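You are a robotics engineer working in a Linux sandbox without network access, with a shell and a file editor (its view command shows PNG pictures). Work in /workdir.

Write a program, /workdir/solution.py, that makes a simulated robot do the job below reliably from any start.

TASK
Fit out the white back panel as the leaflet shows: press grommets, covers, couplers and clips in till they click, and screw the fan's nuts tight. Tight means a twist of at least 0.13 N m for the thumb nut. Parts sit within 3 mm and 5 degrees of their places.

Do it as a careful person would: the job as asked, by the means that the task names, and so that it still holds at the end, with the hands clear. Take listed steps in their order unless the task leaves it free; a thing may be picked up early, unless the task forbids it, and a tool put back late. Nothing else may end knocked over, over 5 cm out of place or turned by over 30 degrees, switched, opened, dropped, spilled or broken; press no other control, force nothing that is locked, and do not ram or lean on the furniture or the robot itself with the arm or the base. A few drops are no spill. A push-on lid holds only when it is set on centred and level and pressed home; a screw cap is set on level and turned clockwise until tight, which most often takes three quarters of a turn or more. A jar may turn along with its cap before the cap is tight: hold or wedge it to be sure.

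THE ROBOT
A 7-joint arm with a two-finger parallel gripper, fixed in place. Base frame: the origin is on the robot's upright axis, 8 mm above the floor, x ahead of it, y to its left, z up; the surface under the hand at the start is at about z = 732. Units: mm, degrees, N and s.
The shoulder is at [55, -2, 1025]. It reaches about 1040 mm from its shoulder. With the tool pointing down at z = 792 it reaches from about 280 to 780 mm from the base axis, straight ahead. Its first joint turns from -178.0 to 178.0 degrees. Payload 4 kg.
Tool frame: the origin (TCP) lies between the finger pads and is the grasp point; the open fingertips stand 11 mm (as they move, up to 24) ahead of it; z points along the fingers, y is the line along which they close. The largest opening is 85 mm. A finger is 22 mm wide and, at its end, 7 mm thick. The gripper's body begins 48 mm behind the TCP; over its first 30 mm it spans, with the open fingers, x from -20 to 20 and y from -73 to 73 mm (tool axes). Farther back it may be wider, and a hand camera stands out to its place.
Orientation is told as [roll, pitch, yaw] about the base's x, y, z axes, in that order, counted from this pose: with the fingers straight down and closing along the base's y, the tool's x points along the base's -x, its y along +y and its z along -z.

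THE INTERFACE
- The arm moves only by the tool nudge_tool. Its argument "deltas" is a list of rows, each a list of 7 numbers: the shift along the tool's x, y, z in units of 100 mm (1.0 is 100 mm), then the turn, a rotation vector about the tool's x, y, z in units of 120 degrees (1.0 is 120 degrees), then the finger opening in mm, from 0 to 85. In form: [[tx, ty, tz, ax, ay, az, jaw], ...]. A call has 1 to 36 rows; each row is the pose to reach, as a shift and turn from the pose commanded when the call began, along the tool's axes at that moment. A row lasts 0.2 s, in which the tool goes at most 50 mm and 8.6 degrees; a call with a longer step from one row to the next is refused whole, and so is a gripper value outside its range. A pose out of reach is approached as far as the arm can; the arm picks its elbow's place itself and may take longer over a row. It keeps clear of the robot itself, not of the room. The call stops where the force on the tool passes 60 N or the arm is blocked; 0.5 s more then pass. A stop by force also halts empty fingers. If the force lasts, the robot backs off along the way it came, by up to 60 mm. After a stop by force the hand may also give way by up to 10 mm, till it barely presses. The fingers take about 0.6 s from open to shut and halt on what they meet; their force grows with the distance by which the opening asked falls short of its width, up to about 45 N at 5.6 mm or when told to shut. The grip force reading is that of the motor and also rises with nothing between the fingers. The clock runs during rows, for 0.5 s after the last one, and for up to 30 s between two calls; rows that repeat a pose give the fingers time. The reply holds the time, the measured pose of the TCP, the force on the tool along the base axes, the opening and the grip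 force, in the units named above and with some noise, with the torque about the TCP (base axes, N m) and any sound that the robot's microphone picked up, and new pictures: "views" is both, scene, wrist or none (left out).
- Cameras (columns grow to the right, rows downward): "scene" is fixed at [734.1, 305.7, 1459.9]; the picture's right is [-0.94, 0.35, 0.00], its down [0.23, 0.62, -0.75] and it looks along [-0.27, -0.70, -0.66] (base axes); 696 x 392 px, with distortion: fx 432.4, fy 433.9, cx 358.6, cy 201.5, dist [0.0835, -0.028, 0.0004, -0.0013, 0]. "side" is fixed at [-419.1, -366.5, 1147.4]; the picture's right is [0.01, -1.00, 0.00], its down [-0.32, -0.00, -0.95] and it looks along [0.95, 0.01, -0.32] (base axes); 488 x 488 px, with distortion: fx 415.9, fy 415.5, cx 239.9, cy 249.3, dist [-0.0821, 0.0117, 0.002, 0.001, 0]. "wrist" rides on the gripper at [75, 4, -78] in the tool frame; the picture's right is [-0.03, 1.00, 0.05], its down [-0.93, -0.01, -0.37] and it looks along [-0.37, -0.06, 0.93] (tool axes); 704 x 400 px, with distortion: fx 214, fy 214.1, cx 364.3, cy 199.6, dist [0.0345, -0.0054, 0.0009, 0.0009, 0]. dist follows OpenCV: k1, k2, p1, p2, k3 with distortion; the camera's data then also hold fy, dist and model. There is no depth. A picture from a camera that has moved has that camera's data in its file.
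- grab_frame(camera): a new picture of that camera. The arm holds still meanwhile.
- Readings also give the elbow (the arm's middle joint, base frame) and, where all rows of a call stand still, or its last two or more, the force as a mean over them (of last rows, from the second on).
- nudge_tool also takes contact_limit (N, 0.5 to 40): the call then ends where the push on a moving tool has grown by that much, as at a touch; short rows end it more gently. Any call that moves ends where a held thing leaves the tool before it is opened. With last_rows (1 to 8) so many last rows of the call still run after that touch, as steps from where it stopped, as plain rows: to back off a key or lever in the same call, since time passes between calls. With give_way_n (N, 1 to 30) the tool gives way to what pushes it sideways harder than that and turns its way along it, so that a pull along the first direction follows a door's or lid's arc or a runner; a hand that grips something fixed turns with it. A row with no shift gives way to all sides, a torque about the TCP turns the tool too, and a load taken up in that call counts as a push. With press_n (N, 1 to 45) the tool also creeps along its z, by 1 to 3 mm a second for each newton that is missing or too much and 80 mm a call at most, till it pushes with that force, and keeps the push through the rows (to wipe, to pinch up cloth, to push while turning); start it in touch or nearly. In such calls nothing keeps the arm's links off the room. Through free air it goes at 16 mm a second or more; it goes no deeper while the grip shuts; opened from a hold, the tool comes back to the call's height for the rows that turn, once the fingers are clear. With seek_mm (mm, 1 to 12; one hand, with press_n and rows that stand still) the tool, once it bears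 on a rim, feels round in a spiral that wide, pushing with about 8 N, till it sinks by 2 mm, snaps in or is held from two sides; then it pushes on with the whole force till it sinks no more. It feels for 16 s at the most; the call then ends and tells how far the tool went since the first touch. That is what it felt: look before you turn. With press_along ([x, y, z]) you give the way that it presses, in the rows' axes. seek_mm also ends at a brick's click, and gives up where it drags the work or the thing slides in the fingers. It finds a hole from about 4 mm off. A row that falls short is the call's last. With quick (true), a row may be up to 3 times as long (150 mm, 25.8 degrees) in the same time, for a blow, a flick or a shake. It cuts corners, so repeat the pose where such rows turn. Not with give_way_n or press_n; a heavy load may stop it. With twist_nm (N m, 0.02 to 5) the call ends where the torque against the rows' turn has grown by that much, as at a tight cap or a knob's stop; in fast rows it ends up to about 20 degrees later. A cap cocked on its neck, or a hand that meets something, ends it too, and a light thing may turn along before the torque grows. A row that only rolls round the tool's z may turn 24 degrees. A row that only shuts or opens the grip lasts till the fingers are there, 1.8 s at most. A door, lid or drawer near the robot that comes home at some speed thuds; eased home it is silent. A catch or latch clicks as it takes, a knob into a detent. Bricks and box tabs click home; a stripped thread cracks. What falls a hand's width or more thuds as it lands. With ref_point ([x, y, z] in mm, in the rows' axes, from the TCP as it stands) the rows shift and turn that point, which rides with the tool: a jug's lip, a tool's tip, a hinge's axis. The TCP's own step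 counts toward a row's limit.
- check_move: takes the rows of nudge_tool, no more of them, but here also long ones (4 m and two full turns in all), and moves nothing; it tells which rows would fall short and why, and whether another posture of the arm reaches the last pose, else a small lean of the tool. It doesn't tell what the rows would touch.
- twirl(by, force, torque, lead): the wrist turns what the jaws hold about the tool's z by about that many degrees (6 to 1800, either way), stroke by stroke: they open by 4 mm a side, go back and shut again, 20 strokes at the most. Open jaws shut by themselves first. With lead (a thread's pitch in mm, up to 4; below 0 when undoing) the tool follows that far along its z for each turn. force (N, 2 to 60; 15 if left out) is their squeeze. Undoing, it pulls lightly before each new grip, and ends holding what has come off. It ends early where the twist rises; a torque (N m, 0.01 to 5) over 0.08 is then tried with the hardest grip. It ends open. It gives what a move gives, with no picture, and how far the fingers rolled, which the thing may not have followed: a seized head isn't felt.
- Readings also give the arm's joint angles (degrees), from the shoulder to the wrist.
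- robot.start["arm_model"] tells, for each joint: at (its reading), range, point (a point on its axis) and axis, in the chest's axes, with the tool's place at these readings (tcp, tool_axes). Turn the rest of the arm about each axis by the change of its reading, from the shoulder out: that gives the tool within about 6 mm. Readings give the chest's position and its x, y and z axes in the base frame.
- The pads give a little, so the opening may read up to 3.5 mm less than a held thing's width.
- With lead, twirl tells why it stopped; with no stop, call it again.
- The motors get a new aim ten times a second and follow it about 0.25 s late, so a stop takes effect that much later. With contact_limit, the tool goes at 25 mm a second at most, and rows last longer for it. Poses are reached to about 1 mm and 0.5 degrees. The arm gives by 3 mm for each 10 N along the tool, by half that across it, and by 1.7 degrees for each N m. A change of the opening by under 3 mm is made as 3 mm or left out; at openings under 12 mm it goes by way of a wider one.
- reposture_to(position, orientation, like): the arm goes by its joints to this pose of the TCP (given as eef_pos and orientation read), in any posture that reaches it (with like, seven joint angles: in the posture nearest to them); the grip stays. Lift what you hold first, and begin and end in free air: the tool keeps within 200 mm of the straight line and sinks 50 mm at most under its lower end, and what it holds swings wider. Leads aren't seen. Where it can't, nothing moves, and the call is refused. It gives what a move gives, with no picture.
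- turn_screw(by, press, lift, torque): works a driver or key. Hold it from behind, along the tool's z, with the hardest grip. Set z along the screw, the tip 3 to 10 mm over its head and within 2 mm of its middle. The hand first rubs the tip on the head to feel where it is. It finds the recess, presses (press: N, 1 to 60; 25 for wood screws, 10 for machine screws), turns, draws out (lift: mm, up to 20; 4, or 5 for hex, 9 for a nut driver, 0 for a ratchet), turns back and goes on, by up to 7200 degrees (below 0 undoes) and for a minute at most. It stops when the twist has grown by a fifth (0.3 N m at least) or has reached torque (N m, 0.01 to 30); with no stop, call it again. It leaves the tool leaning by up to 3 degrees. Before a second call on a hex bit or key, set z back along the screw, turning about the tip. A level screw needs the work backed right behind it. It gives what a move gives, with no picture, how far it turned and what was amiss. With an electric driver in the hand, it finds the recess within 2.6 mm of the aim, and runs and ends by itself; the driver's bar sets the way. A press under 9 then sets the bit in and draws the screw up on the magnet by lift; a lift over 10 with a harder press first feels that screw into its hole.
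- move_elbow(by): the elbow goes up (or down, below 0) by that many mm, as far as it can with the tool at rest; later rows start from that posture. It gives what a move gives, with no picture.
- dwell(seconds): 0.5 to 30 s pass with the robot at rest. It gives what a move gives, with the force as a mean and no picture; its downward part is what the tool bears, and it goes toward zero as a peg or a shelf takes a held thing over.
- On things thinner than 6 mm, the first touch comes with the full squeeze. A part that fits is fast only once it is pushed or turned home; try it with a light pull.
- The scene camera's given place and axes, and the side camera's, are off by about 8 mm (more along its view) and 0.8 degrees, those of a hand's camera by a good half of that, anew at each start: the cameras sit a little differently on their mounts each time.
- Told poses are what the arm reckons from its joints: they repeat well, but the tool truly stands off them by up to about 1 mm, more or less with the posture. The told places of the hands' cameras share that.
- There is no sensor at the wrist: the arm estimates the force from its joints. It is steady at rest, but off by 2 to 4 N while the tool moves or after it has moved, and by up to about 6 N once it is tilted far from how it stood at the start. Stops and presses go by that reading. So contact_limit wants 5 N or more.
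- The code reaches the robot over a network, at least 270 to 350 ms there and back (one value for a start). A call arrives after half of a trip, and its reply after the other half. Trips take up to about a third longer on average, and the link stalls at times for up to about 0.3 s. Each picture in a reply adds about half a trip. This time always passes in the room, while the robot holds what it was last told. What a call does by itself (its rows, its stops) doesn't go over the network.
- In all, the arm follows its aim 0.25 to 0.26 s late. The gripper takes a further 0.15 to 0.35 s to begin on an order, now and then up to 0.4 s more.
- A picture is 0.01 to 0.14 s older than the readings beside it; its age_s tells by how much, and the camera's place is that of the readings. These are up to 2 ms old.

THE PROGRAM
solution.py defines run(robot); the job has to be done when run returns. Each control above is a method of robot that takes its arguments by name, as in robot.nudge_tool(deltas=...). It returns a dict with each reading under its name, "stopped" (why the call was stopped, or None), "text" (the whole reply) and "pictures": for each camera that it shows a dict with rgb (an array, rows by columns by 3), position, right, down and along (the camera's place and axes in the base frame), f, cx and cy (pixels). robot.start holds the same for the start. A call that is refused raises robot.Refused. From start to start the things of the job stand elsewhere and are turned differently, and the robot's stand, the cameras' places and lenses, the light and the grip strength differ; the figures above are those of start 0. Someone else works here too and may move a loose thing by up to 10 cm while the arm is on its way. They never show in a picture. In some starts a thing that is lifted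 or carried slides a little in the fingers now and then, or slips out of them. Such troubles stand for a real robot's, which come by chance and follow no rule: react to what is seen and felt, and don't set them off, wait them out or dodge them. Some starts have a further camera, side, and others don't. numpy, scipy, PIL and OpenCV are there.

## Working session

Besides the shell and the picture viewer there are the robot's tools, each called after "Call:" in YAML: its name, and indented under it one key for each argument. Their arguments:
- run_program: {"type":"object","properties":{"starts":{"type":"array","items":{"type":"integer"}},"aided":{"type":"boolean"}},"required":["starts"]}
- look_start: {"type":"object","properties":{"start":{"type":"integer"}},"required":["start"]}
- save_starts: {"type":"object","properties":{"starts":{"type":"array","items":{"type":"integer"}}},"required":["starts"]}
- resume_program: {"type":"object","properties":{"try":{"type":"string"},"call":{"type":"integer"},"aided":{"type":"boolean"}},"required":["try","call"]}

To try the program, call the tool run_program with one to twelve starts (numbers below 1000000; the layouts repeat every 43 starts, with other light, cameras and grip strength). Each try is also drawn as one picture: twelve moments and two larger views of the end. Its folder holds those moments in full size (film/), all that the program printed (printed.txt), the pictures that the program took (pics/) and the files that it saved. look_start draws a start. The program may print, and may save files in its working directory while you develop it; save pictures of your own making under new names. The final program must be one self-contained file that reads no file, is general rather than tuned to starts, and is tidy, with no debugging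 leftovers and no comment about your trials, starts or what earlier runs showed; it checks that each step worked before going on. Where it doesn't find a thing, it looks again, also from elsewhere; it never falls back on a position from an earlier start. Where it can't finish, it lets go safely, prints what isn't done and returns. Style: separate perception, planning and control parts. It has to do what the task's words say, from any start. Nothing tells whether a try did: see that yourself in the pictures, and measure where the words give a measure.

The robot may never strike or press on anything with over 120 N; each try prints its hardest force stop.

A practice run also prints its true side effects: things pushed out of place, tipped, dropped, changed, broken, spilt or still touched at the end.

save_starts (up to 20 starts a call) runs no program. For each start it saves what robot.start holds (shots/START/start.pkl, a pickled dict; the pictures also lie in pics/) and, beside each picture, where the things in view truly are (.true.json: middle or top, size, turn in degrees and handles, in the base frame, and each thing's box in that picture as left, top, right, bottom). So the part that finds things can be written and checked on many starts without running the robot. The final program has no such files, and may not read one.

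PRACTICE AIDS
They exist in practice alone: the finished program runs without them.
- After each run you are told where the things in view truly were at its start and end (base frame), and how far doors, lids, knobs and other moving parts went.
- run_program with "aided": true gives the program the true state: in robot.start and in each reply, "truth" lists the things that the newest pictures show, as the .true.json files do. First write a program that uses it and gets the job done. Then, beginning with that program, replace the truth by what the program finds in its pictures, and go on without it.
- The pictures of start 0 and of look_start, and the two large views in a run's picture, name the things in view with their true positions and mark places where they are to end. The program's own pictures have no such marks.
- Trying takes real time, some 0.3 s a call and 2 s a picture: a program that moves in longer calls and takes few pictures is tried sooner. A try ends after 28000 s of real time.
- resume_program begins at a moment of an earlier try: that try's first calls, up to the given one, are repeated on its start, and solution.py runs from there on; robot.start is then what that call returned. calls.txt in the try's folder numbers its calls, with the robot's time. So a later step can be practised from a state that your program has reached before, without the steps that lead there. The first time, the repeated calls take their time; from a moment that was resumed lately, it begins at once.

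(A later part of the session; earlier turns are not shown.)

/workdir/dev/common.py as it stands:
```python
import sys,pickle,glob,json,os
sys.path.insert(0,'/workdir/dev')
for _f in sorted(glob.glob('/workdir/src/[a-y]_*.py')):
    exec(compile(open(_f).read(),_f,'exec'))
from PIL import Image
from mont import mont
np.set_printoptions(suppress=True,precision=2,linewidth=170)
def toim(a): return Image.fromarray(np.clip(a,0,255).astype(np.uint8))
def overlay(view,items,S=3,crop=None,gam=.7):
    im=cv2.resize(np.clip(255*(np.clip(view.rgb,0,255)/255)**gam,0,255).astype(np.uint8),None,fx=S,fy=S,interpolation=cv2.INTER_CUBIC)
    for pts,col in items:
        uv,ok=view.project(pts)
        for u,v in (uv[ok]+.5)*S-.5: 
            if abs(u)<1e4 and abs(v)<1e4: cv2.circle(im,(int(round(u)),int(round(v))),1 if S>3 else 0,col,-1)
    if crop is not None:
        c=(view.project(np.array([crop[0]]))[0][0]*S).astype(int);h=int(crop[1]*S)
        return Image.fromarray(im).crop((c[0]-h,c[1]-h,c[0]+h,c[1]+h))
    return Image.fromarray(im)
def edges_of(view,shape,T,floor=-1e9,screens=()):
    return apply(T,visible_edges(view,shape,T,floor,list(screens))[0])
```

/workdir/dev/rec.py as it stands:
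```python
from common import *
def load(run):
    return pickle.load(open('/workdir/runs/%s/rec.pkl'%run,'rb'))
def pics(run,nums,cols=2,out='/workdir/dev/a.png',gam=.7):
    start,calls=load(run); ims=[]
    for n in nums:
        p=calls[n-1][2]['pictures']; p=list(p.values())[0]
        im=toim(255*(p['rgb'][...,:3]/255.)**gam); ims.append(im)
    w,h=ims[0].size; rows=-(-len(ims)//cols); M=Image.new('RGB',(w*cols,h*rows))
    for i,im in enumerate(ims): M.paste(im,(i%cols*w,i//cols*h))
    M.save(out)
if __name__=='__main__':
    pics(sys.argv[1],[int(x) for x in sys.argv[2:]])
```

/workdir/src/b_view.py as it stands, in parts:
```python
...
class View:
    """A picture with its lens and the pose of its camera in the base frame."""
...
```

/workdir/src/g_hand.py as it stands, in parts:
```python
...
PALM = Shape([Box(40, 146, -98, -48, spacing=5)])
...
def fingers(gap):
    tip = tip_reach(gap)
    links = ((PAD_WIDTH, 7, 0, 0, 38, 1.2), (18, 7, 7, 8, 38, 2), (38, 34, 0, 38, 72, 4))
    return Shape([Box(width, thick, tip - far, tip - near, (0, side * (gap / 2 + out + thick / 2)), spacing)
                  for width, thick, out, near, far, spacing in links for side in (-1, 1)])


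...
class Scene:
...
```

```bash
cd /workdir && for s in 6 3; do echo == $s; cut -c1-200 runs/010_start$s/log.txt | grep -v -e '  shut' -e '] plan' ; done; grep -h -e SETBACK -e MISSING -e CRASH -e REFUSED -e LEFT runs/010_start*/log.txt | cut -c1-200
```

```text
== 6
[12] calib 5 [-4.74  2.85 -2.44] [ 0.09  0.26 -0.25] [ 359.61 -425.31  769.  ] [   0.02   -0.09 -146.7 ] 0.06 [244.9 245.3]
[23] survey [('small grommet', [-242.2, 59.8, -11.8, -0.0]), ('large cover', [-328.1, -25.2, -11.9, -0.0]), ('aerial coupler', [-340.2, -94.8, -12.3, -0.0]), ('network coupler', [-285.2, -95.3, -12.3,
[23] MISSING large grommet
[27] examine small grommet [-242.1, 59.8, -11.7, -0.0, 0.0] 0.97
[29] pick small grommet [-242.1, 59.8, -11.7, -150.0, 0.0] yaw/lean 153 0 hover 0.99 [-0.13 -0.03 -0.08] [-52.8, 68.3, -55.5, 58.8, -127.8, -74.7, 159.4]
[46] DROP small grommet  [-90.2, 38.1, 17.4] [-96.39  30.64  -5.  ] tilt 66 moved 10
[51] examine large cover [-327.7, -25.3, -11.6, -0.0, 0.0] 0.92
[53] pick large cover [-327.7, -25.3, -11.6, -150.0, 0.0] yaw/lean 153 0 hover 0.93 [ 0.34  0.01 -0.19] [-37.3, 58.2, -33.8, 68.0, -147.8, -62.9, 155.3]
[60] wild (np.float64(187.13440157458425), np.float64(45.000000000000014)) 0.67 0.17 [-97.8, 81.9, -82.4, 108.4, -92.1, -35.2, 175.5]
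[69] DROP large cover wild [-198.1, 15.7, 39.0] [-188.44   25.31  -12.  ] tilt 40 moved 14
[70] MISSING small cover
[74] examine aerial coupler [-339.9, -95.1, -12.9, -0.0, 0.0] 0.79
[76] pick aerial coupler [-339.9, -95.1, -12.9, -135.0, 0.0] yaw/lean 168 0 hover 0.82 [-0.23  0.12  0.04] [-36.7, 53.4, -38.4, 80.7, -143.9, -58.2, 158.8]
[90] DROP aerial coupler  [-255.8, -76.1, 16.1] [-256.26  -76.11    2.  ] tilt 0 moved 0
[95] examine network coupler [-284.8, -95.2, -12.1, -0.8, 0.0] 0.80
[96] SETBACK network coupler the arm fell short None
[102] examine video coupler [-228.8, -95.3, -11.8, 0.4, 0.0] 0.84
[103] SETBACK video coupler the arm fell short None
[109] examine clip 1 [284.9, -95.1, -11.8, 1.1, 0.0] 0.81
[111] pick clip 1 [284.9, -95.1, -11.8, -178.9, 0.0] yaw/lean 124 0 hover 0.85 [ 0.21 -0.37 -0.07] [-124.9, 85.9, -99.6, 91.6, -94.4, -99.7, 157.0]
[116] wild (np.float64(149.32207952960133), np.float64(-29.999999999999993)) 7.59 9.83 [-107.2, 83.4, -93.1, 73.8, -97.2, -117.4, 175.3]
[125] DROP clip 1 wild [263.9, -99.3, 33.1] [253.36 -92.64  -5.  ] tilt 90 moved 12
[130] examine clip 2 [340.1, -95.0, -11.5, 0.8, 0.0] 0.78
[132] pick clip 2 [340.1, -95.0, -11.5, -179.2, 0.0] yaw/lean 124 0 hover 0.93 [ 0.41 -0.24 -0.08] [-125.6, 64.3, -66.7, 84.9, -119.0, -71.6, 174.8]
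[146] DROP clip 2  [166.9, -62.7, 17.8] [186.95 -75.33 -17.  ] tilt 90 moved 24
[149] examine clip 3 [228.7, -94.7, -13.6, 2.0, 0.0] 0.84
[151] pick clip 3 [228.7, -94.7, -13.6, -178.0, 0.0] yaw/lean 35 -7 hover 0.87 [-0.09  0.64 -0.06] [-107.9, 46.6, -34.5, 94.1, -155.9, -50.7, 100.8]
[165] DROP clip 3  [158.6, -63.0, 17.1] [159.13 -63.04   8.  ] tilt 0 moved 1
[169] examine fan [251.6, 57.1, -12.5, 8.4, 0.0] 0.85
[171] pick fan [251.6, 57.1, -12.5, -171.6, 0.0] yaw/lean 132 0 hover 0.92 [-0.52 -0.04  0.23] [-104.0, 76.9, -78.7, 62.0, -106.8, -86.1, 175.2]
[177] wild (np.float64(187.3942466449235), np.float64(45.00000000000001)) 57.29 62.60 [-108.6, 85.7, -94.5, 71.1, -91.8, -90.2, 175.3]
[186] DROP fan wild [244.1, 55.3, -1.6] [241.52  58.72  -4.  ] tilt 0 moved 4
[191] examine guard [327.9, 71.9, -12.0, -3.8, 0.0] 0.94
[193] pick guard [327.9, 71.9, -12.0, 176.2, 0.0] yaw/lean 120 7 hover 0.98 [-0.11  0.08 -0.17] [-107.7, 71.8, -63.9, 58.9, -119.1, -71.9, 175.5]
[200] wild (np.float64(169.17059368046955), np.float64(-40.0)) 180.07 59.98 [-105.6, 85.3, -95.7, 54.9, -90.5, -95.8, 175.4]
[210] DROP guard wild [306.6, 63.9, 8.8] [309.42  65.56  -7.  ] tilt 0 moved 3
[215] examine nut 1 [324.4, 8.8, -11.7, -0.0, 0.0] 0.91
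[217] pick nut 1 [324.4, 8.8, -11.7, 150.0, 0.0] yaw/lean 93 0 hover 0.23 [0.12 0.21 0.01] [-110.0, 67.5, -60.1, 65.0, -123.9, -75.3, 148.9]
[225] wild (np.float64(152.41480214838023), np.float64(45.00000000000001)) 17.99 19.40 [-135.9, 88.1, -94.6, 96.8, -90.0, -61.3, 175.5]
[234] DROP nut 1 wild [292.5, 24.3, 21.6] [291.45  16.35  -4.  ] tilt 47 moved 8
[239] examine nut 2 [265.9, 6.3, -11.5, -0.0, 0.0] 0.94
[241] pick nut 2 [265.9, 6.3, -11.5, 135.0, 0.0] yaw/lean 78 0 hover 0.89 [ 0.01 -0.21 -0.06] [-103.0, 58.4, -44.1, 73.3, -139.0, -64.0, 133.5]
[255] DROP nut 2  [251.3, 9.8, 6.7] [251.55  10.25  -5.  ] tilt 0 moved 1
== 3
[12] calib 5 [ 1.31  0.91 -5.08] [ 0.14 -0.16 -0.14] [ 571.65 -328.1   763.82] [   0.04   -0.06 -120.59] 0.07 [211.6 211.3]
[23] survey [('large grommet', [-328.0, 59.8, -12.4, 0.0]), ('small grommet', [-242.1, 59.8, -11.7, 0.0]), ('large cover', [-327.0, -25.2, -11.8, 0.0]), ('small cover', [-242.1, -25.0, -11.8, 0.0]), (
[27] examine large grommet [-327.9, 59.5, -12.2, 0.0, 0.0] 0.82
[29] pick large grommet [-327.9, 59.5, -12.2, -150.0, 0.0] yaw/lean 179 7 hover 0.83 [ 0.26 -0.05 -0.12] [-11.9, 69.4, -20.7, 37.0, 20.0, 68.4, -1.6]
[44] DROP large grommet  [-259.0, 50.2, 14.2] [-262.35   48.59    2.18] tilt 16 moved 4
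[48] examine small grommet [-241.9, 59.5, -11.7, 0.0, 0.0] 0.93
[50] pick small grommet [-241.9, 59.5, -11.7, 120.0, 0.0] yaw/lean 89 0 hover 0.92 [ 0.41 -0.3  -0.04] [-16.5, 70.7, -14.8, 31.9, 14.1, 78.1, -81.8]
[66] DROP small grommet  [-108.3, 39.3, 18.3] [-100.57   30.39   -5.82] tilt 66 moved 12
[71] examine large cover [-326.9, -25.4, -11.9, 0.0, 0.0] 0.85
[73] pick large cover [-326.9, -25.4, -11.9, -150.0, 0.0] yaw/lean 179 0 hover 0.82 [ 0.06 -0.07 -0.24] [-14.9, 65.4, -33.8, 51.1, 32.1, 71.1, -13.3]
[88] DROP large cover  [-152.6, 14.6, 11.6] [-178.87   15.46   -9.82] tilt 51 moved 26
[93] examine small cover [-242.1, -25.4, -11.7, 0.0, 0.0] 0.83
[95] pick small cover [-242.1, -25.4, -11.7, -165.0, 0.0] yaw/lean 164 0 hover 0.89 [ 0.28 -0.17  0.03] [-11.4, 56.0, -3.3, 63.7, 3.2, 60.2, -7.6]
[101] wild (np.float64(110.65364278514872), np.float64(45.0)) 0.22 0.05 [27.5, 59.1, 52.3, 96.9, -2.8, 18.9, -68.0]
[110] DROP small cover wild [-109.0, 18.2, 48.4] [-124.63   -3.58    8.18] tilt 0 moved 27
[114] examine aerial coupler [-340.1, -95.5, -12.6, 0.0, 0.0] 0.73
[116] pick aerial coupler [-340.1, -95.5, -12.6, -150.0, 0.0] yaw/lean 179 0 hover 0.76 [ 0.29  0.02 -0.05] [1.1, 52.8, 0.0, 69.1, -0.2, 58.1, -1.4]
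[132] DROP aerial coupler  [-149.0, -50.8, 19.2] [-177.22  -20.73  -16.82] tilt 72 moved 41
[136] examine network coupler [-285.0, -95.3, -12.0, 0.7, 0.0] 0.85
[137] SETBACK network coupler the arm fell short None
[143] examine video coupler [-228.5, -96.0, -12.0, -0.2, 0.0] 0.25
[147] examine clip 1 [284.8, -95.1, -11.9, 0.7, 0.0] 0.72
[149] pick clip 1 [284.8, -95.1, -11.9, -179.3, 0.0] yaw/lean 150 0 hover 0.79 [-0.05  0.24  0.01] [-64.2, 52.4, -5.1, 70.2, 4.5, 57.7, 28.8]
[163] DROP clip 1  [78.0, -56.2, 17.4] [ 78.09 -55.66  13.18] tilt 0 moved 1
[167] examine clip 2 [339.8, -95.1, -12.0, 1.3, 0.0] 0.74
[169] pick clip 2 [339.8, -95.1, -12.0, -178.7, 0.0] yaw/lean 151 0 hover 0.84 [-0.55  0.4   0.05] [-70.9, 56.6, -11.2, 61.8, 10.4, 62.4, 30.5]
[183] DROP clip 2  [177.6, -126.5, 0.2] [ 178.14 -126.62  -14.82] tilt 0 moved 1
[187] examine clip 3 [229.8, -95.1, -11.8, -0.4, 0.0] 0.72
[189] pick clip 3 [229.8, -95.1, -11.8, 179.6, 0.0] yaw/lean 149 0 hover 0.81 [ 0.11 -0.04  0.01] [-65.9, 50.6, -17.3, 76.9, 16.6, 54.9, 14.1]
[204] DROP clip 3  [166.7, -66.3, 13.4] [178.63 -76.37 -16.82] tilt 90 moved 16
[207] examine fan [242.8, 49.8, -12.4, -1.6, 0.0] 0.78
[209] pick fan [242.8, 49.8, -12.4, 178.4, 0.0] yaw/lean 148 7 hover 0.81 [-0.42 -0.33  0.02] [-63.3, 66.3, -29.8, 46.3, 27.4, 65.7, 9.2]
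[225] DROP fan  [160.3, 36.8, 26.3] [208.97  27.54  -4.82] tilt 180 moved 50
[230] examine guard [320.8, 33.3, -12.0, -17.8, 0.0] 0.95
[232] pick guard [320.8, 33.3, -12.0, 162.2, 0.0] yaw/lean 132 7 hover 0.98 [-0.32 -0.17 -0.19] [-65.8, 68.5, -23.0, 39.7, 22.0, 67.7, 2.6]
[247] DROP guard  [157.1, 27.7, 26.0] [153.95  32.18   6.18] tilt 4 moved 5
[252] examine nut 1 [252.7, -13.9, -11.9, 0.0, 0.0] 0.91
[254] pick nut 1 [252.7, -13.9, -11.9, 150.0, 0.0] yaw/lean 119 0 hover 0.92 [ 1.44 -1.51 -0.12] [-63.5, 62.2, -21.4, 52.1, 20.0, 68.7, -14.8]
[261] wild (np.float64(81.40945783789195), np.float64(59.99999999999999)) 0.58 0.20 [1.0, 73.6, 60.0, 97.4, 18.0, 9.2, -98.6]
[271] DROP nut 1 wild [270.0, -1.6, 40.3] [277.53  21.6   -3.82] tilt 90 moved 24
[275] examine nut 2 [322.2, -44.0, -11.9, 0.0, 0.0] 0.94
[277] pick nut 2 [322.2, -44.0, -11.9, 150.0, 0.0] yaw/lean 119 0 hover 0.91 [ 0.46 -0.25 -0.05] [-68.1, 62.3, -16.6, 50.4, 15.6, 68.9, -6.1]
[291] DROP nut 2  [283.2, -28.2, -5.5] [283.73 -28.17  -5.82] tilt 0 moved 1
[262] MISSING guard
[137] SETBACK network coupler the arm fell short None
[275] SETBACK nut 2 the fingers met something stopped in row 7: the force on the tool changed by as much as was asked; the commanded pose now lies on the row's line, as far along as the tool got
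[23] MISSING large grommet
[70] MISSING small cover
[96] SETBACK network coupler the arm fell short None
[103] SETBACK video coupler the arm fell short None
[279] LEFT stopped in row 16: the held thing left the tool; t
[217] MISSING clip 3
```

```bash
cd /workdir && grep -H DROP runs/010_start*/log.txt | sed 's/runs.010_start//; s/.log.txt//' | cut -c1-130
```

```text
11:[44] DROP large grommet  [-140.9, 34.0, 16.9] [-141.     33.19    8.7 ] tilt 0 moved 1
11:[66] DROP small grommet wild [-252.8, 68.7, 42.7] [-181.41   16.22   -7.3 ] tilt 62 moved 89
11:[86] DROP large cover  [-142.3, 18.3, 30.9] [-138.9    17.05   26.7 ] tilt 0 moved 4
11:[110] DROP small cover  [-199.0, -14.6, 28.4] [ -41.65 -378.41 -760.3 ] tilt 0 moved 396
11:[131] DROP aerial coupler  [-212.7, -65.0, 19.7] [-212.65  -65.96    0.7 ] tilt 0 moved 1
11:[153] DROP network coupler wild [-222.0, -70.1, 60.2] [-269.16 -184.39  -18.3 ] tilt 90 moved 124
11:[173] DROP video coupler  [-214.6, -91.3, 16.6] [-214.17  -89.51   -1.3 ] tilt 0 moved 2
11:[193] DROP clip 1  [64.6, -50.3, 17.7] [  33.92 -127.04  -21.3 ] tilt 90 moved 83
11:[213] DROP clip 2  [133.5, -60.2, 18.3] [134.61 -60.16  12.7 ] tilt 0 moved 1
11:[232] DROP clip 3 wild [-72.2, -170.2, 28.3] [ -86.47 -105.48  -17.3 ] tilt 90 moved 66
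11:[254] DROP fan wild [159.9, 46.0, 68.0] [242.18  25.76  -5.3 ] tilt 180 moved 85
11:[274] DROP guard  [99.7, 26.5, 41.2] [130.91  23.98   3.7 ] tilt 0 moved 31
11:[295] DROP nut 1 wild [100.3, 0.9, 47.1] [109.63  -9.09   7.7 ] tilt 90 moved 14
12:[44] DROP large grommet wild [-302.9, 60.7, 42.6] [-325.03   60.13   -5.67] tilt 26 moved 22
12:[66] DROP small grommet  [-61.2, 33.7, 18.7] [-62.11  34.09  10.33] tilt 0 moved 1
12:[87] DROP large cover  [-242.6, -4.0, 13.2] [-244.61   14.59   -2.67] tilt 0 moved 19
12:[107] DROP small cover wild [-40.2, 16.8, 58.5] [-40.17  16.59  13.33] tilt 40 moved 0
12:[128] DROP aerial coupler  [-316.0, -89.2, 13.6] [-316.81  -88.86    2.33] tilt 0 moved 1
12:[147] DROP network coupler  [-276.6, -92.1, 7.1] [-285.49  -93.24  -10.67] tilt 0 moved 9
12:[167] DROP video coupler wild [-22.5, -63.5, 46.3] [-34.03 -12.18   9.33] tilt 75 moved 53
12:[188] DROP clip 1 wild [112.4, -74.4, 43.9] [ 167.86 -190.04  -13.67] tilt 180 moved 128
12:[210] DROP clip 2  [263.2, -80.3, 8.1] [263.54 -55.2    0.33] tilt 90 moved 25
12:[230] DROP clip 3  [208.5, -87.0, 5.0] [208.86 -85.04   2.33] tilt 0 moved 2
12:[250] DROP fan  [85.0, 25.1, 41.8] [85.42 25.97  8.33] tilt 0 moved 1
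12:[271] DROP guard wild [88.4, 38.6, 70.3] [81.45 36.42 29.33] tilt 24 moved 7
12:[293] DROP nut 1 wild [302.7, -61.4, 38.8] [293.39 -58.22  -3.67] tilt 47 moved 10
12:[311] DROP nut 2  [83.3, -117.3, -10.6] [  83.46 -116.36  -20.67] tilt 0 moved 1
13:[43] DROP large grommet wild [-243.7, 55.3, 41.9] [-260.82   68.47    3.01] tilt 18 moved 22
13:[63] DROP small grommet  [-46.8, -116.5, 12.1] [ -17.93 -156.48  -18.99] tilt 180 moved 49
13:[85] DROP large cover wild [-160.7, 30.0, 43.2] [-269.41    3.23   -3.99] tilt 0 moved 112
13:[105] DROP small cover wild [-161.6, -15.8, 37.8] [-186.23  -53.08  -15.99] tilt 24 moved 45
13:[126] DROP aerial coupler  [-332.1, -93.4, 7.3] [-332.53  -92.82    2.01] tilt 0 moved 1
13:[149] DROP network coupler wild [-234.1, -92.9, 45.2] [-164.99 -194.11  -17.99] tilt 90 moved 123
13:[170] DROP video coupler  [-68.4, -56.9, 18.6] [-68.04 -57.06  11.01] tilt 0 moved 0
13:[193] DROP clip 1 wild [123.3, -75.7, 43.7] [  24.92 -142.17  -20.99] tilt 90 moved 119
13:[217] DROP clip 2  [299.2, -87.1, 3.5] [ 301.51 -109.71   -0.99] tilt 90 moved 23
13:[238] DROP clip 3  [160.1, -63.6, 18.3] [159.83 -63.77   8.01] tilt 0 moved 0
13:[261] DROP fan  [113.5, 27.4, 40.9] [95.04 27.57 22.01] tilt 52 moved 18
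13:[282] DROP nut 1  [125.8, -3.6, 37.4] [120.43  -3.74   8.01] tilt 46 moved 5
13:[304] DROP nut 2 wild [129.9, 53.5, 73.6] [125.58  56.48   8.01] tilt 47 moved 5
3:[44] DROP large grommet  [-259.0, 50.2, 14.2] [-262.35   48.59    2.18] tilt 16 moved 4
3:[66] DROP small grommet  [-108.3, 39.3, 18.3] [-100.57   30.39   -5.82] tilt 66 moved 12
3:[88] DROP large cover  [-152.6, 14.6, 11.6] [-178.87   15.46   -9.82] tilt 51 moved 26
3:[110] DROP small cover wild [-109.0, 18.2, 48.4] [-124.63   -3.58    8.18] tilt 0 moved 27
3:[132] DROP aerial coupler  [-149.0, -50.8, 19.2] [-177.22  -20.73  -16.82] tilt 72 moved 41
3:[163] DROP clip 1  [78.0, -56.2, 17.4] [ 78.09 -55.66  13.18] tilt 0 moved 1
3:[183] DROP clip 2  [177.6, -126.5, 0.2] [ 178.14 -126.62  -14.82] tilt 0 moved 1
3:[204] DROP clip 3  [166.7, -66.3, 13.4] [178.63 -76.37 -16.82] tilt 90 moved 16
3:[225] DROP fan  [160.3, 36.8, 26.3] [208.97  27.54  -4.82] tilt 180 moved 50
3:[247] DROP guard  [157.1, 27.7, 26.0] [153.95  32.18   6.18] tilt 4 moved 5
3:[271] DROP nut 1 wild [270.0, -1.6, 40.3] [277.53  21.6   -3.82] tilt 90 moved 24
3:[291] DROP nut 2  [283.2, -28.2, -5.5] [283.73 -28.17  -5.82] tilt 0 moved 1
5:[44] DROP large grommet not seen
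5:[64] DROP small grommet not seen
5:[88] DROP large cover not seen
5:[114] DROP aerial coupler not seen
5:[135] DROP video coupler not seen
5:[157] DROP clip 1 not seen
5:[178] DROP clip 2 not seen
5:[199] DROP clip 3 not seen
5:[220] DROP fan not seen
5:[244] DROP guard not seen
5:[266] DROP nut 1 not seen
6:[46] DROP small grommet  [-90.2, 38.1, 17.4] [-96.39  30.64  -5.  ] tilt 66 moved 10
6:[69] DROP large cover wild [-198.1, 15.7, 39.0] [-188.44   25.31  -12.  ] tilt 40 moved 14
6:[90] DROP aerial coupler  [-255.8, -76.1, 16.1] [-256.26  -76.11    2.  ] tilt 0 moved 0
6:[125] DROP clip 1 wild [263.9, -99.3, 33.1] [253.36 -92.64  -5.  ] tilt 90 moved 12
6:[146] DROP clip 2  [166.9, -62.7, 17.8] [186.95 -75.33 -17.  ] tilt 90 moved 24
6:[165] DROP clip 3  [158.6, -63.0, 17.1] [159.13 -63.04   8.  ] tilt 0 moved 1
6:[186] DROP fan wild [244.1, 55.3, -1.6] [241.52  58.72  -4.  ] tilt 0 moved 4
6:[210] DROP guard wild [306.6, 63.9, 8.8] [309.42  65.56  -7.  ] tilt 0 moved 3
6:[234] DROP nut 1 wild [292.5, 24.3, 21.6] [291.45  16.35  -4.  ] tilt 47 moved 8
6:[255] DROP nut 2  [251.3, 9.8, 6.7] [251.55  10.25  -5.  ] tilt 0 moved 1
7:[46] DROP large grommet  [-166.0, 37.3, 17.5] [-179.8    28.88   -5.95] tilt 66 moved 16
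7:[68] DROP small grommet  [-148.3, 46.6, 22.3] [-143.13   44.39   11.05] tilt 0 moved 6
7:[90] DROP large cover  [-262.7, -10.4, 12.8] [-259.13   -8.86    3.05] tilt 27 moved 4
7:[114] DROP small cover  [-48.7, 21.0, 23.8] [-68.47  13.88  14.05] tilt 46 moved 21
7:[137] DROP aerial coupler wild [-138.4, -56.5, 44.7] [-132.45  -57.7    15.05] tilt 0 moved 6
7:[158] DROP network coupler  [-184.2, -71.1, 22.1] [-183.47  -69.77  -15.95] tilt 0 moved 2
7:[178] DROP video coupler wild [-94.1, -76.6, 63.2] [ -64.87 -126.15  -15.95] tilt 0 moved 58
7:[201] DROP clip 1 wild [222.8, -72.2, 48.8] [241.27 -53.74  -3.95] tilt 90 moved 26
7:[225] DROP clip 2  [190.3, -66.2, 17.9] [176.06 -90.68 -15.95] tilt 90 moved 28
7:[245] DROP clip 3 wild [137.5, -45.0, 46.3] [182.91 -74.01 -15.95] tilt 90 moved 54
7:[268] DROP fan  [211.3, 47.2, -5.8] [212.89  48.07  -2.95] tilt 0 moved 2
7:[289] DROP guard wild [321.5, 64.6, 24.9] [321.26  73.27  -5.95] tilt 0 moved 9
7:[312] DROP nut 1  [313.4, -45.6, -2.5] [314.53 -46.79  -3.95] tilt 0 moved 2
7:[335] DROP nut 2 not seen
8:[44] DROP large grommet  [-152.0, 35.8, 19.1] [-181.36   34.06   -7.15] tilt 66 moved 29
8:[65] DROP small grommet wild [-223.1, 72.0, 40.2] [-216.19   83.43   -3.15] tilt 0 moved 13
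8:[85] DROP large cover wild [-320.1, -11.2, 29.3] [-332.41  -21.7    -5.15] tilt 23 moved 16
8:[107] DROP small cover wild [-47.1, 33.0, 42.2] [-44.2   37.52   7.85] tilt 0 moved 5
8:[127] DROP aerial coupler  [-140.7, -48.9, 18.2] [-141.42  -49.75   12.85] tilt 0 moved 1
8:[148] DROP network coupler  [-262.6, -88.9, 16.2] [-263.99  -93.6    -1.15] tilt 0 moved 5
8:[170] DROP video coupler wild [-194.7, -99.1, 33.4] [-183.33  -92.73  -17.15] tilt 0 moved 13
8:[194] DROP clip 1  [243.1, -88.1, 6.9] [ 248.49 -109.03   -1.15] tilt 90 moved 22
8:[216] DROP clip 2  [169.0, -64.3, 16.4] [182.6  -15.08 -17.15] tilt 90 moved 51
8:[238] DROP fan  [166.9, 35.6, 20.2] [189.96  40.47 -10.15] tilt 151 moved 24
8:[261] DROP guard  [126.0, 27.4, 41.3] [127.69   9.3    3.85] tilt 0 moved 18
8:[282] DROP nut 1 wild [79.7, 21.2, 65.5] [ 77.4   25.4  -16.15] tilt 0 moved 5
8:[304] DROP nut 2  [274.7, -0.7, -5.0] [273.98  -0.98  -6.15] tilt 0 moved 1
```

```bash
cd /workdir && cut -c1-200 runs/010_start5/log.txt | head -12; cat > dev/t18.py <<'E'
from rec import *
for s in (6,3,5):
    start,calls,K=load('010_start%d'%s)
    print(s,start['joint angles'])
    for i,c in enumerate(calls[:30]):
        if c[0]!='grab_frame': print(i+1,c[0],c[2]['joint angles'],c[2]['eef_pos'],c[2]['orientation'],c[2]['stopped'])
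        elif s==5: print([t['name'] for t in c[2].get('truth',[])])
E
cd dev && python3 t18.py | cut -c1-220
```

```text
[12] calib 5 [-5.07 -3.18 -4.01] [-0.13 -0.16  0.31] [ 374.35 -401.56  765.36] [   0.09   -0.19 -137.07] 0.07 [220.6 220.5]
[23] survey [('large grommet', [-328.6, 59.8, -11.1, -0.0]), ('small grommet', [-242.6, 59.9, -12.1, -0.0]), ('large cover', [-328.8, -25.3, -12.0, -0.0]), ('small cover', [-242.7, -25.3, -12.1, -0.0]
[27] examine large grommet [-328.6, 59.5, -11.8, -0.0, 0.0] 0.92
[27] plan 0.07 True 1.12
[29] pick large grommet [-328.6, 59.5, -11.8, -135.0, 0.0] yaw/lean 178 0 hover 0.95 [-0.12 -0.09  0.02] [-16.3, 57.8, 9.9, 60.3, -9.6, 62.5, 23.8]
[33]   shut 46.40 [-0.01  0.1  -0.47] [0.9  1.56 1.43]
[35] wild (np.float64(89.05860831011384), np.float64(45.0)) 1.07 0.41 [27.1, 67.8, 68.4, 100.6, -31.1, 29.7, -54.1]
[44] DROP large grommet not seen
[48] examine small grommet [-242.8, 59.7, -11.8, -0.0, 0.0] 0.92
[48] plan 0.08 True 1.12
[50] pick small grommet [-242.8, 59.7, -11.8, -135.0, 0.0] yaw/lean 178 0 hover 0.91 [-0.13 -0.07 -0.09] [-17.7, 54.4, 21.2, 69.7, -20.4, 59.5, 39.1]
[53]   shut 36.70 [-0.08 -0.08 -0.52] [ 0.77 -0.32  0.53]
6 [6.6, 14.5, 33.2, 92.2, -8.1, 75.7, -152.3]
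1 nudge_tool [-35.6, 32.6, 29.2, 86.7, -17.0, 65.3, -78.5] [355.1, -399.1, 934.6] [0.1, -0.2, 33.3] None
3 nudge_tool [-38.6, 40.5, 27.3, 88.6, -20.9, 55.9, -75.1] [356.7, -422.8, 855.7] [-0.1, 0.2, 32.8] None
5 nudge_tool [-54.0, 49.0, 2.4, 69.8, -2.2, 79.4, -0.3] [347.1, -405.4, 855.1] [0.0, -18.1, 123.0] None
7 nudge_tool [-52.1, 25.6, 2.8, 123.0, -1.2, 6.4, -1.5] [335.2, -389.7, 855.7] [-0.1, 25.1, 123.0] None
9 nudge_tool [-53.3, 37.8, 2.6, 90.0, -1.9, 52.2, -0.6] [351.7, -414.4, 854.4] [0.1, 0.0, 122.9] None
11 nudge_tool [-67.2, 40.7, -20.4, 87.3, 16.3, 54.8, 74.6] [356.3, -422.5, 856.2] [0.1, -0.2, -147.3] None
13 nudge_tool [-109.2, 45.0, -49.6, 114.9, -22.0, 11.9, 84.4] [357.0, -422.3, 875.2] [-0.3, 42.1, 167.8] None
14 nudge_tool [-88.8, 38.3, -48.7, 129.9, -49.7, -35.7, 56.5] [357.0, -423.0, 874.9] [-0.2, 42.1, 122.9] None
16 nudge_tool [-108.4, 54.3, -50.0, 78.2, -137.1, -67.1, 150.3] [119.6, -552.0, 845.9] [0.4, 0.1, 96.7] None
18 nudge_tool [-118.5, 47.7, -51.7, 94.6, -138.0, -59.3, 145.8] [75.0, -480.4, 845.3] [-0.3, -0.2, 92.6] None
20 nudge_tool [-53.8, 59.4, -57.6, 74.1, -130.4, -72.4, 148.0] [564.8, -266.2, 843.2] [-0.1, -0.1, 152.6] None
22 nudge_tool [-56.0, 53.6, -60.2, 91.0, -130.0, -65.8, 141.3] [517.0, -199.7, 845.2] [0.0, 0.0, 157.3] None
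24 nudge_tool [-53.6, 53.9, -50.2, 95.6, -114.1, -45.7, 121.5] [575.5, -250.7, 803.7] [0.2, 15.9, 147.4] None
26 nudge_tool [-71.7, 55.5, -53.0, 95.0, -115.9, -44.3, 139.7] [498.1, -373.3, 802.7] [0.2, 15.9, 147.4] None
28 nudge_tool [-52.8, 68.3, -55.5, 58.8, -127.8, -74.7, 159.4] [594.3, -342.0, 799.4] [-0.3, 0.2, 153.4] None
30 nudge_tool [-52.3, 69.1, -55.0, 58.5, -127.2, -74.3, 159.1] [595.3, -342.9, 789.8] [0.2, 0.0, 153.3] None
3 [-55.8, 14.4, 1.0, 84.7, -0.2, 80.9, -123.2]
1 nudge_tool [-39.8, 40.6, -12.7, 69.5, 8.6, 71.1, -94.0] [532.8, -307.2, 933.1] [0.3, -0.1, 58.8] None
3 nudge_tool [-38.3, 50.9, -12.3, 65.3, 10.7, 64.4, -94.8] [573.0, -327.3, 849.2] [-0.5, 0.2, 59.3] None
5 nudge_tool [-40.0, 67.0, -29.2, 36.7, 24.3, 98.6, -8.1] [557.1, -317.2, 848.7] [-0.2, -18.4, 149.0] None
7 nudge_tool [-60.7, 42.3, -42.0, 105.1, 65.0, 28.5, -52.7] [538.2, -306.9, 848.9] [0.2, 25.0, 149.9] None
9 nudge_tool [-54.0, 58.3, -49.4, 67.0, 42.7, 71.9, -24.1] [564.3, -322.4, 848.6] [-0.2, 0.3, 149.2] None
11 nudge_tool [-56.6, 65.7, -64.9, 63.1, 56.6, 81.0, 60.9] [573.1, -327.5, 849.0] [-0.2, 0.1, -120.9] None
13 nudge_tool [-86.5, 66.6, -71.2, 94.9, 49.1, 30.8, 26.0] [573.5, -327.2, 869.2] [0.3, 42.0, -165.3] None
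14 nudge_tool [-32.0, 34.9, 2.6, 114.3, 18.5, -11.6, -16.5] [573.1, -327.1, 869.5] [-0.2, 41.9, 149.4] None
16 nudge_tool [-61.0, 57.1, -10.9, 53.1, 10.0, 70.6, -5.4] [412.9, -541.8, 841.9] [0.3, 0.0, 122.9] None
18 nudge_tool [-66.0, 46.8, -10.6, 75.4, 9.0, 58.4, -6.0] [343.6, -496.3, 841.4] [0.0, 0.2, 120.0] None
20 nudge_tool [-16.1, 55.7, -19.8, 58.0, 17.4, 68.9, -9.8] [684.8, -85.6, 842.7] [-0.1, 0.0, 172.1] None
22 nudge_tool [-15.9, 45.9, -20.6, 79.8, 17.6, 57.3, -13.1] [610.1, -43.6, 841.7] [0.0, 0.1, 175.2] None
24 nudge_tool [-7.2, 53.5, -16.2, 73.9, 23.4, 39.8, -22.9] [729.2, 3.6, 798.7] [0.0, 15.9, 174.2] None
26 nudge_tool [-22.0, 55.6, -19.1, 74.5, 22.8, 37.4, -9.1] [715.6, -132.0, 779.7] [0.0, 15.9, 174.3] None
28 nudge_tool [-11.9, 69.4, -20.7, 37.0, 20.0, 68.4, -1.6] [788.3, -76.1, 792.9] [-0.2, 7.3, 179.2] None
30 nudge_tool [-11.8, 70.4, -20.5, 36.6, 20.0, 68.3, -1.6] [787.2, -76.3, 782.5] [-0.1, 6.8, 179.2] None
5 [-36.0, 10.2, 8.9, 91.3, -1.7, 78.5, -135.0]
1 nudge_tool [-50.1, 27.7, 4.6, 91.1, -2.4, 61.2, -81.4] [343.7, -377.7, 936.5] [-0.1, 0.1, 43.2] None
['cooling fan', 'fan guard', 'large grommet', 'small grommet', 'large grommet cover', 'small grommet cover', 'aerial coupler', 'network coupler', 'video coupler', 'cable clip', 'cable clip', 'cable clip', 'thumb nut', 't
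3 nudge_tool [-49.5, 37.7, 3.3, 90.5, -2.5, 51.9, -83.1] [374.2, -394.4, 853.5] [0.1, 0.0, 43.2] None
['cooling fan', 'fan guard', 'large grommet', 'small grommet', 'large grommet cover', 'small grommet cover', 'aerial coupler', 'network coupler', 'video coupler', 'cable clip', 'cable clip', 'cable clip', 'thumb nut', 't
5 nudge_tool [-60.9, 49.4, -19.2, 72.8, 14.2, 78.4, -6.1] [360.6, -380.2, 852.6] [-0.3, -18.0, 133.4] None
['cooling fan', 'fan guard', 'large grommet', 'small grommet', 'large grommet cover', 'small grommet cover', 'aerial coupler', 'network coupler', 'video coupler', 'cable clip', 'cable clip', 'cable clip', 'thumb nut', 't
7 nudge_tool [-63.7, 25.7, -12.7, 124.6, 26.9, 6.1, -19.2] [347.1, -365.2, 853.8] [0.2, 24.9, 133.6] None
['cooling fan', 'fan guard', 'large grommet', 'small grommet', 'large grommet cover', 'small grommet cover', 'aerial coupler', 'network coupler', 'video coupler', 'cable clip', 'cable clip', 'cable clip', 'thumb nut', 't
9 nudge_tool [-63.2, 38.4, -18.3, 92.4, 14.4, 51.5, -7.3] [367.1, -387.1, 852.2] [0.0, 0.0, 133.1] None
['cooling fan', 'fan guard', 'large grommet', 'small grommet', 'large grommet cover', 'small grommet cover', 'aerial coupler', 'network coupler', 'video coupler', 'cable clip', 'cable clip', 'cable clip', 'thumb nut', 't
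11 nudge_tool [-75.5, 44.6, -40.9, 90.0, 33.1, 57.6, 68.1] [373.5, -393.9, 853.4] [0.4, 0.0, -136.7] None
['cooling fan', 'fan guard', 'large grommet', 'small grommet', 'large grommet cover', 'small grommet cover', 'aerial coupler', 'network coupler', 'video coupler', 'cable clip', 'cable clip', 'cable clip', 'thumb nut', 't
13 nudge_tool [-111.3, 50.9, -58.1, 112.3, 7.4, 18.1, 63.8] [374.2, -395.1, 873.5] [-0.2, 41.8, 178.3] None
14 nudge_tool [-81.1, 32.5, -34.8, 132.1, -25.7, -24.7, 38.6] [374.4, -394.7, 873.0] [-0.2, 42.0, 133.2] None
['cooling fan', 'fan guard', 'large grommet', 'small grommet', 'large grommet cover', 'small grommet cover', 'aerial coupler', 'network coupler', 'video coupler', 'cable clip', 'cable clip', 'cable clip', 'thumb nut', 't
16 nudge_tool [-63.0, 47.8, 32.3, 77.3, -26.4, 62.5, 19.8] [158.2, -556.9, 846.9] [0.1, -0.2, 100.8] None
['cooling fan', 'fan guard', 'large grommet', 'small grommet', 'large grommet cover', 'small grommet cover', 'aerial coupler', 'network coupler', 'video coupler', 'cable clip', 'cable clip', 'cable clip', 'thumb nut', 't
18 nudge_tool [-64.1, 40.2, 33.6, 93.9, -26.5, 53.7, 23.3] [105.8, -494.2, 847.1] [-0.1, 0.3, 95.9] None
['cooling fan', 'fan guard', 'large grommet', 'small grommet', 'large grommet cover', 'small grommet cover', 'aerial coupler', 'network coupler', 'video coupler', 'cable clip', 'cable clip', 'cable clip', 'thumb nut', 't
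20 nudge_tool [-12.5, 41.2, 18.0, 86.9, -14.6, 54.2, 12.6] [543.2, -205.3, 845.1] [-0.1, 0.0, 157.8] None
['cooling fan', 'fan guard', 'large grommet', 'small grommet', 'large grommet cover', 'small grommet cover', 'aerial coupler', 'network coupler', 'video coupler', 'cable clip', 'cable clip', 'cable clip', 'thumb nut', 't
22 nudge_tool [-7.6, 33.3, 17.1, 102.5, -12.7, 46.5, 12.6] [484.5, -147.3, 847.2] [0.1, -0.3, 161.7] None
['cooling fan', 'fan guard', 'large grommet', 'small grommet', 'large grommet cover', 'small grommet cover', 'aerial coupler', 'network coupler', 'video coupler', 'cable clip', 'cable clip', 'cable clip', 'thumb nut', 't
24 nudge_tool [-3.1, 41.6, 14.8, 99.1, -18.0, 25.1, 8.0] [609.1, -134.2, 804.1] [0.1, 16.2, 159.8] None
['cooling fan', 'fan guard', 'large grommet', 'small grommet', 'large grommet cover', 'small grommet cover', 'aerial coupler', 'network coupler', 'video coupler', 'cable clip', 'cable clip', 'cable clip', 'thumb nut', 't
26 nudge_tool [-25.0, 43.4, 6.2, 98.7, -17.1, 23.1, 23.4] [562.7, -262.5, 784.8] [0.0, 15.9, 159.6] None
['cooling fan', 'fan guard', 'large grommet', 'small grommet', 'large grommet cover', 'small grommet cover', 'aerial coupler', 'network coupler', 'video coupler', 'cable clip', 'cable clip', 'cable clip', 'thumb nut', 't
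28 nudge_tool [-16.3, 57.8, 9.9, 60.3, -9.6, 62.5, 23.8] [655.1, -221.0, 793.5] [-0.1, 0.2, 177.7] None
['cooling fan', 'fan guard', 'large grommet', 'small grommet', 'large grommet cover', 'small grommet cover', 'aerial coupler', 'network coupler', 'video coupler', 'cable clip', 'cable clip', 'cable clip', 'thumb nut', 't
30 nudge_tool [-16.3, 59.0, 9.9, 59.5, -9.4, 62.4, 24.1] [655.9, -222.4, 783.4] [0.1, -0.3, 178.2] None
```

```bash
cd /workdir/dev && cat > t18.py <<'E'
from rec import *
start,calls,K=load('010_start5')
for i,c in enumerate(calls[:70]):
    if c[0]=='grab_frame': print(i+1,len(c[2].get('truth',[])),end='; ')
print()
for k in K:
    if k['tag']=='drop': print(k['name'],k['call'],[len(t or []) for t in k['truth']],k['spot'])
print(calls[43][2].keys(), calls[43][2]['text'][:300])
E
python3 t18.py; tail -5 ../runs/010_start5/printed.txt | cut -c1-300
```

```text
2 16; 4 16; 6 16; 8 16; 10 16; 12 16; 15 16; 17 16; 19 16; 21 16; 23 16; 25 16; 27 16; 29 16; 39 0; 41 0; 43 0; 44 0; 46 0; 48 0; 50 0; 59 0; 61 0; 63 0; 64 0; 67 0; 69 0; 
large grommet 44 [0, 0, 0, 0] [ 530.48 -337.33  745.36]
small grommet 64 [0, 0, 0, 0] [ 465.21 -365.04  773.36]
large cover 88 [0, 0, 0, 0] [ 544.57 -225.98  761.36]
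aerial coupler 114 [0, 0, 0, 0] [ 412.52 -279.53  773.36]
video coupler 135 [0, 0, 0, 0] [ 340.91 -340.64  773.36]
clip 1 157 [0, 0, 0, 0] [ 134.36 -509.46  761.36]
clip 2 178 [0, 0, 0, 0] [ 104.37 -534.37  761.36]
clip 3 199 [0, 0, 0, 0] [ 217.91 -454.15  745.36]
fan 220 [0, 0, 0, 0] [ 330.11 -490.9   773.36]
guard 244 [0, 0, 0, 0] [ 286.93 -506.06  773.36]
nut 1 266 [0, 0, 0, 0] [ 179.46 -548.7   761.36]
dict_keys(['stopped', 'text', 'taken', 'truth', 'pictures']) taken
```

View /workdir/runs/010_start5/film.png

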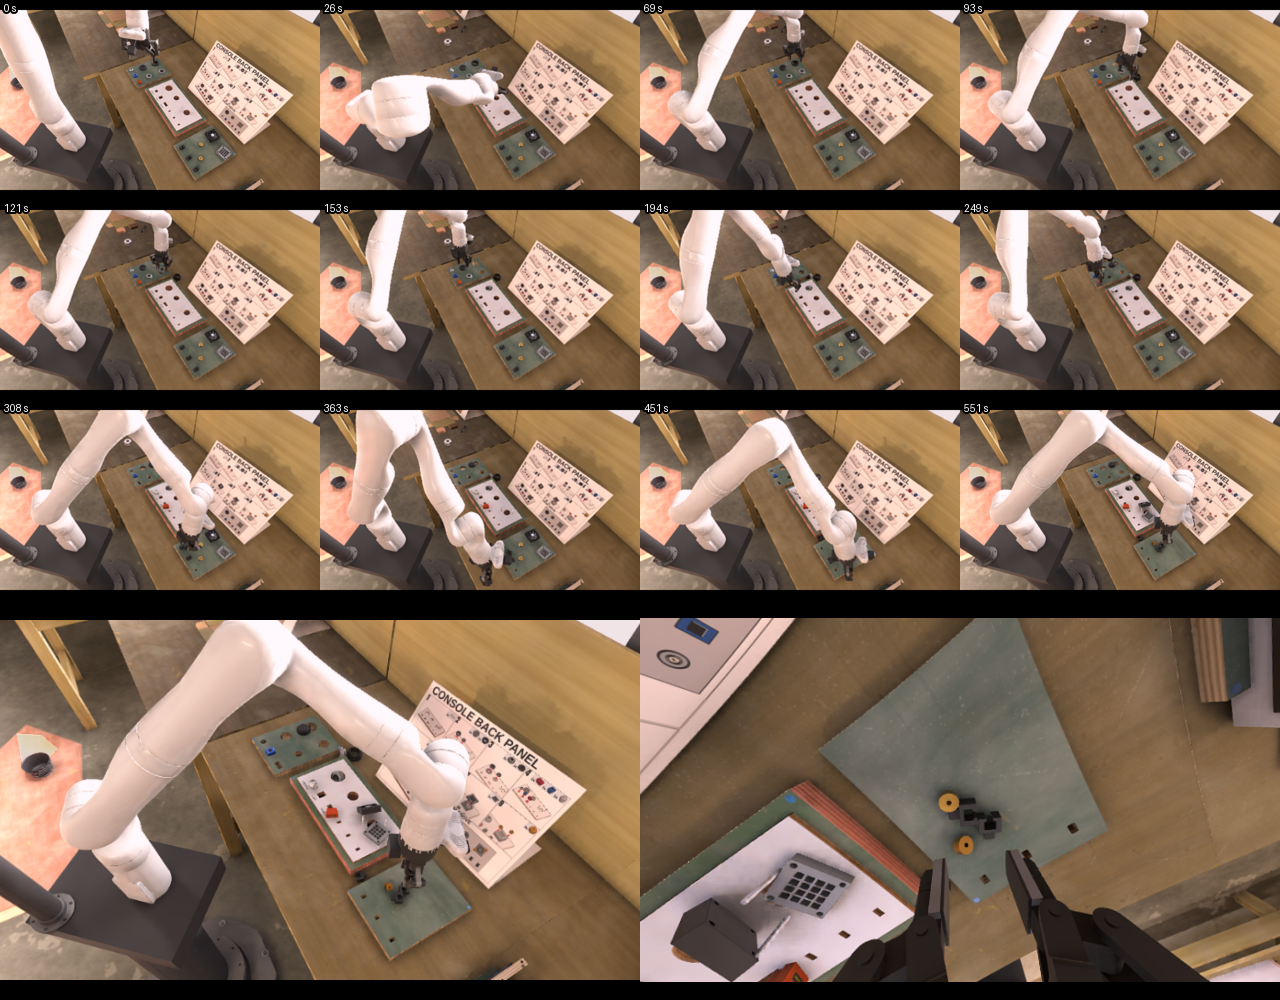

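```bash
cd /workdir/dev
cat > drops.py <<'E'
from rec import *
def prep():
    out=[]
    for s in (3,5,6,7,8,11,12,13):
        start,calls,K=load('010_start%d'%s)
        for k in K:
            if k['tag']=='drop':
                k['start']=s; k.pop('truth'); out.append(k)
        pickle.dump([k for k in out if k['start']==s],open('/workdir/dev/drops%d.pkl'%s,'wb')); out=[]
def cases(starts=(3,6,7,8,11,12,13)):
    for s in starts:
        for k in pickle.load(open('/workdir/dev/drops%d.pkl'%s,'rb')): yield k
def build(k):
    S=Scene(k['panel'])
    for p,(n,T,slot,lead,done) in zip(S.parts,k['parts']): p.pose,p.slot,p.lead,p.done=T,slot,lead,done
    vs=[]
    for src,P,tool,gap in k['views']:
        v=View(src); v.pose=P; v.screens=[(fingers(round(gap)),tool),(PALM,tool)]; vs.append(v)
    return S,vs,[p for p in S.parts if p.name==k.get('name')]
if __name__=='__main__':
    prep()
    ims=[]
    for k in cases((3,)):
        S,vs,_=build(k)
        for v in vs: ims.append(overlay(v,[],S=2,crop=(k['true']['centre'],48)))
    M=Image.new('RGB',(192*8,192*6))
    for i,im in enumerate(ims[:48]): M.paste(im,(i%8*192,i//8*192))
    M.save('a.png')
E
python3 drops.py
```

```text
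(no output)
```

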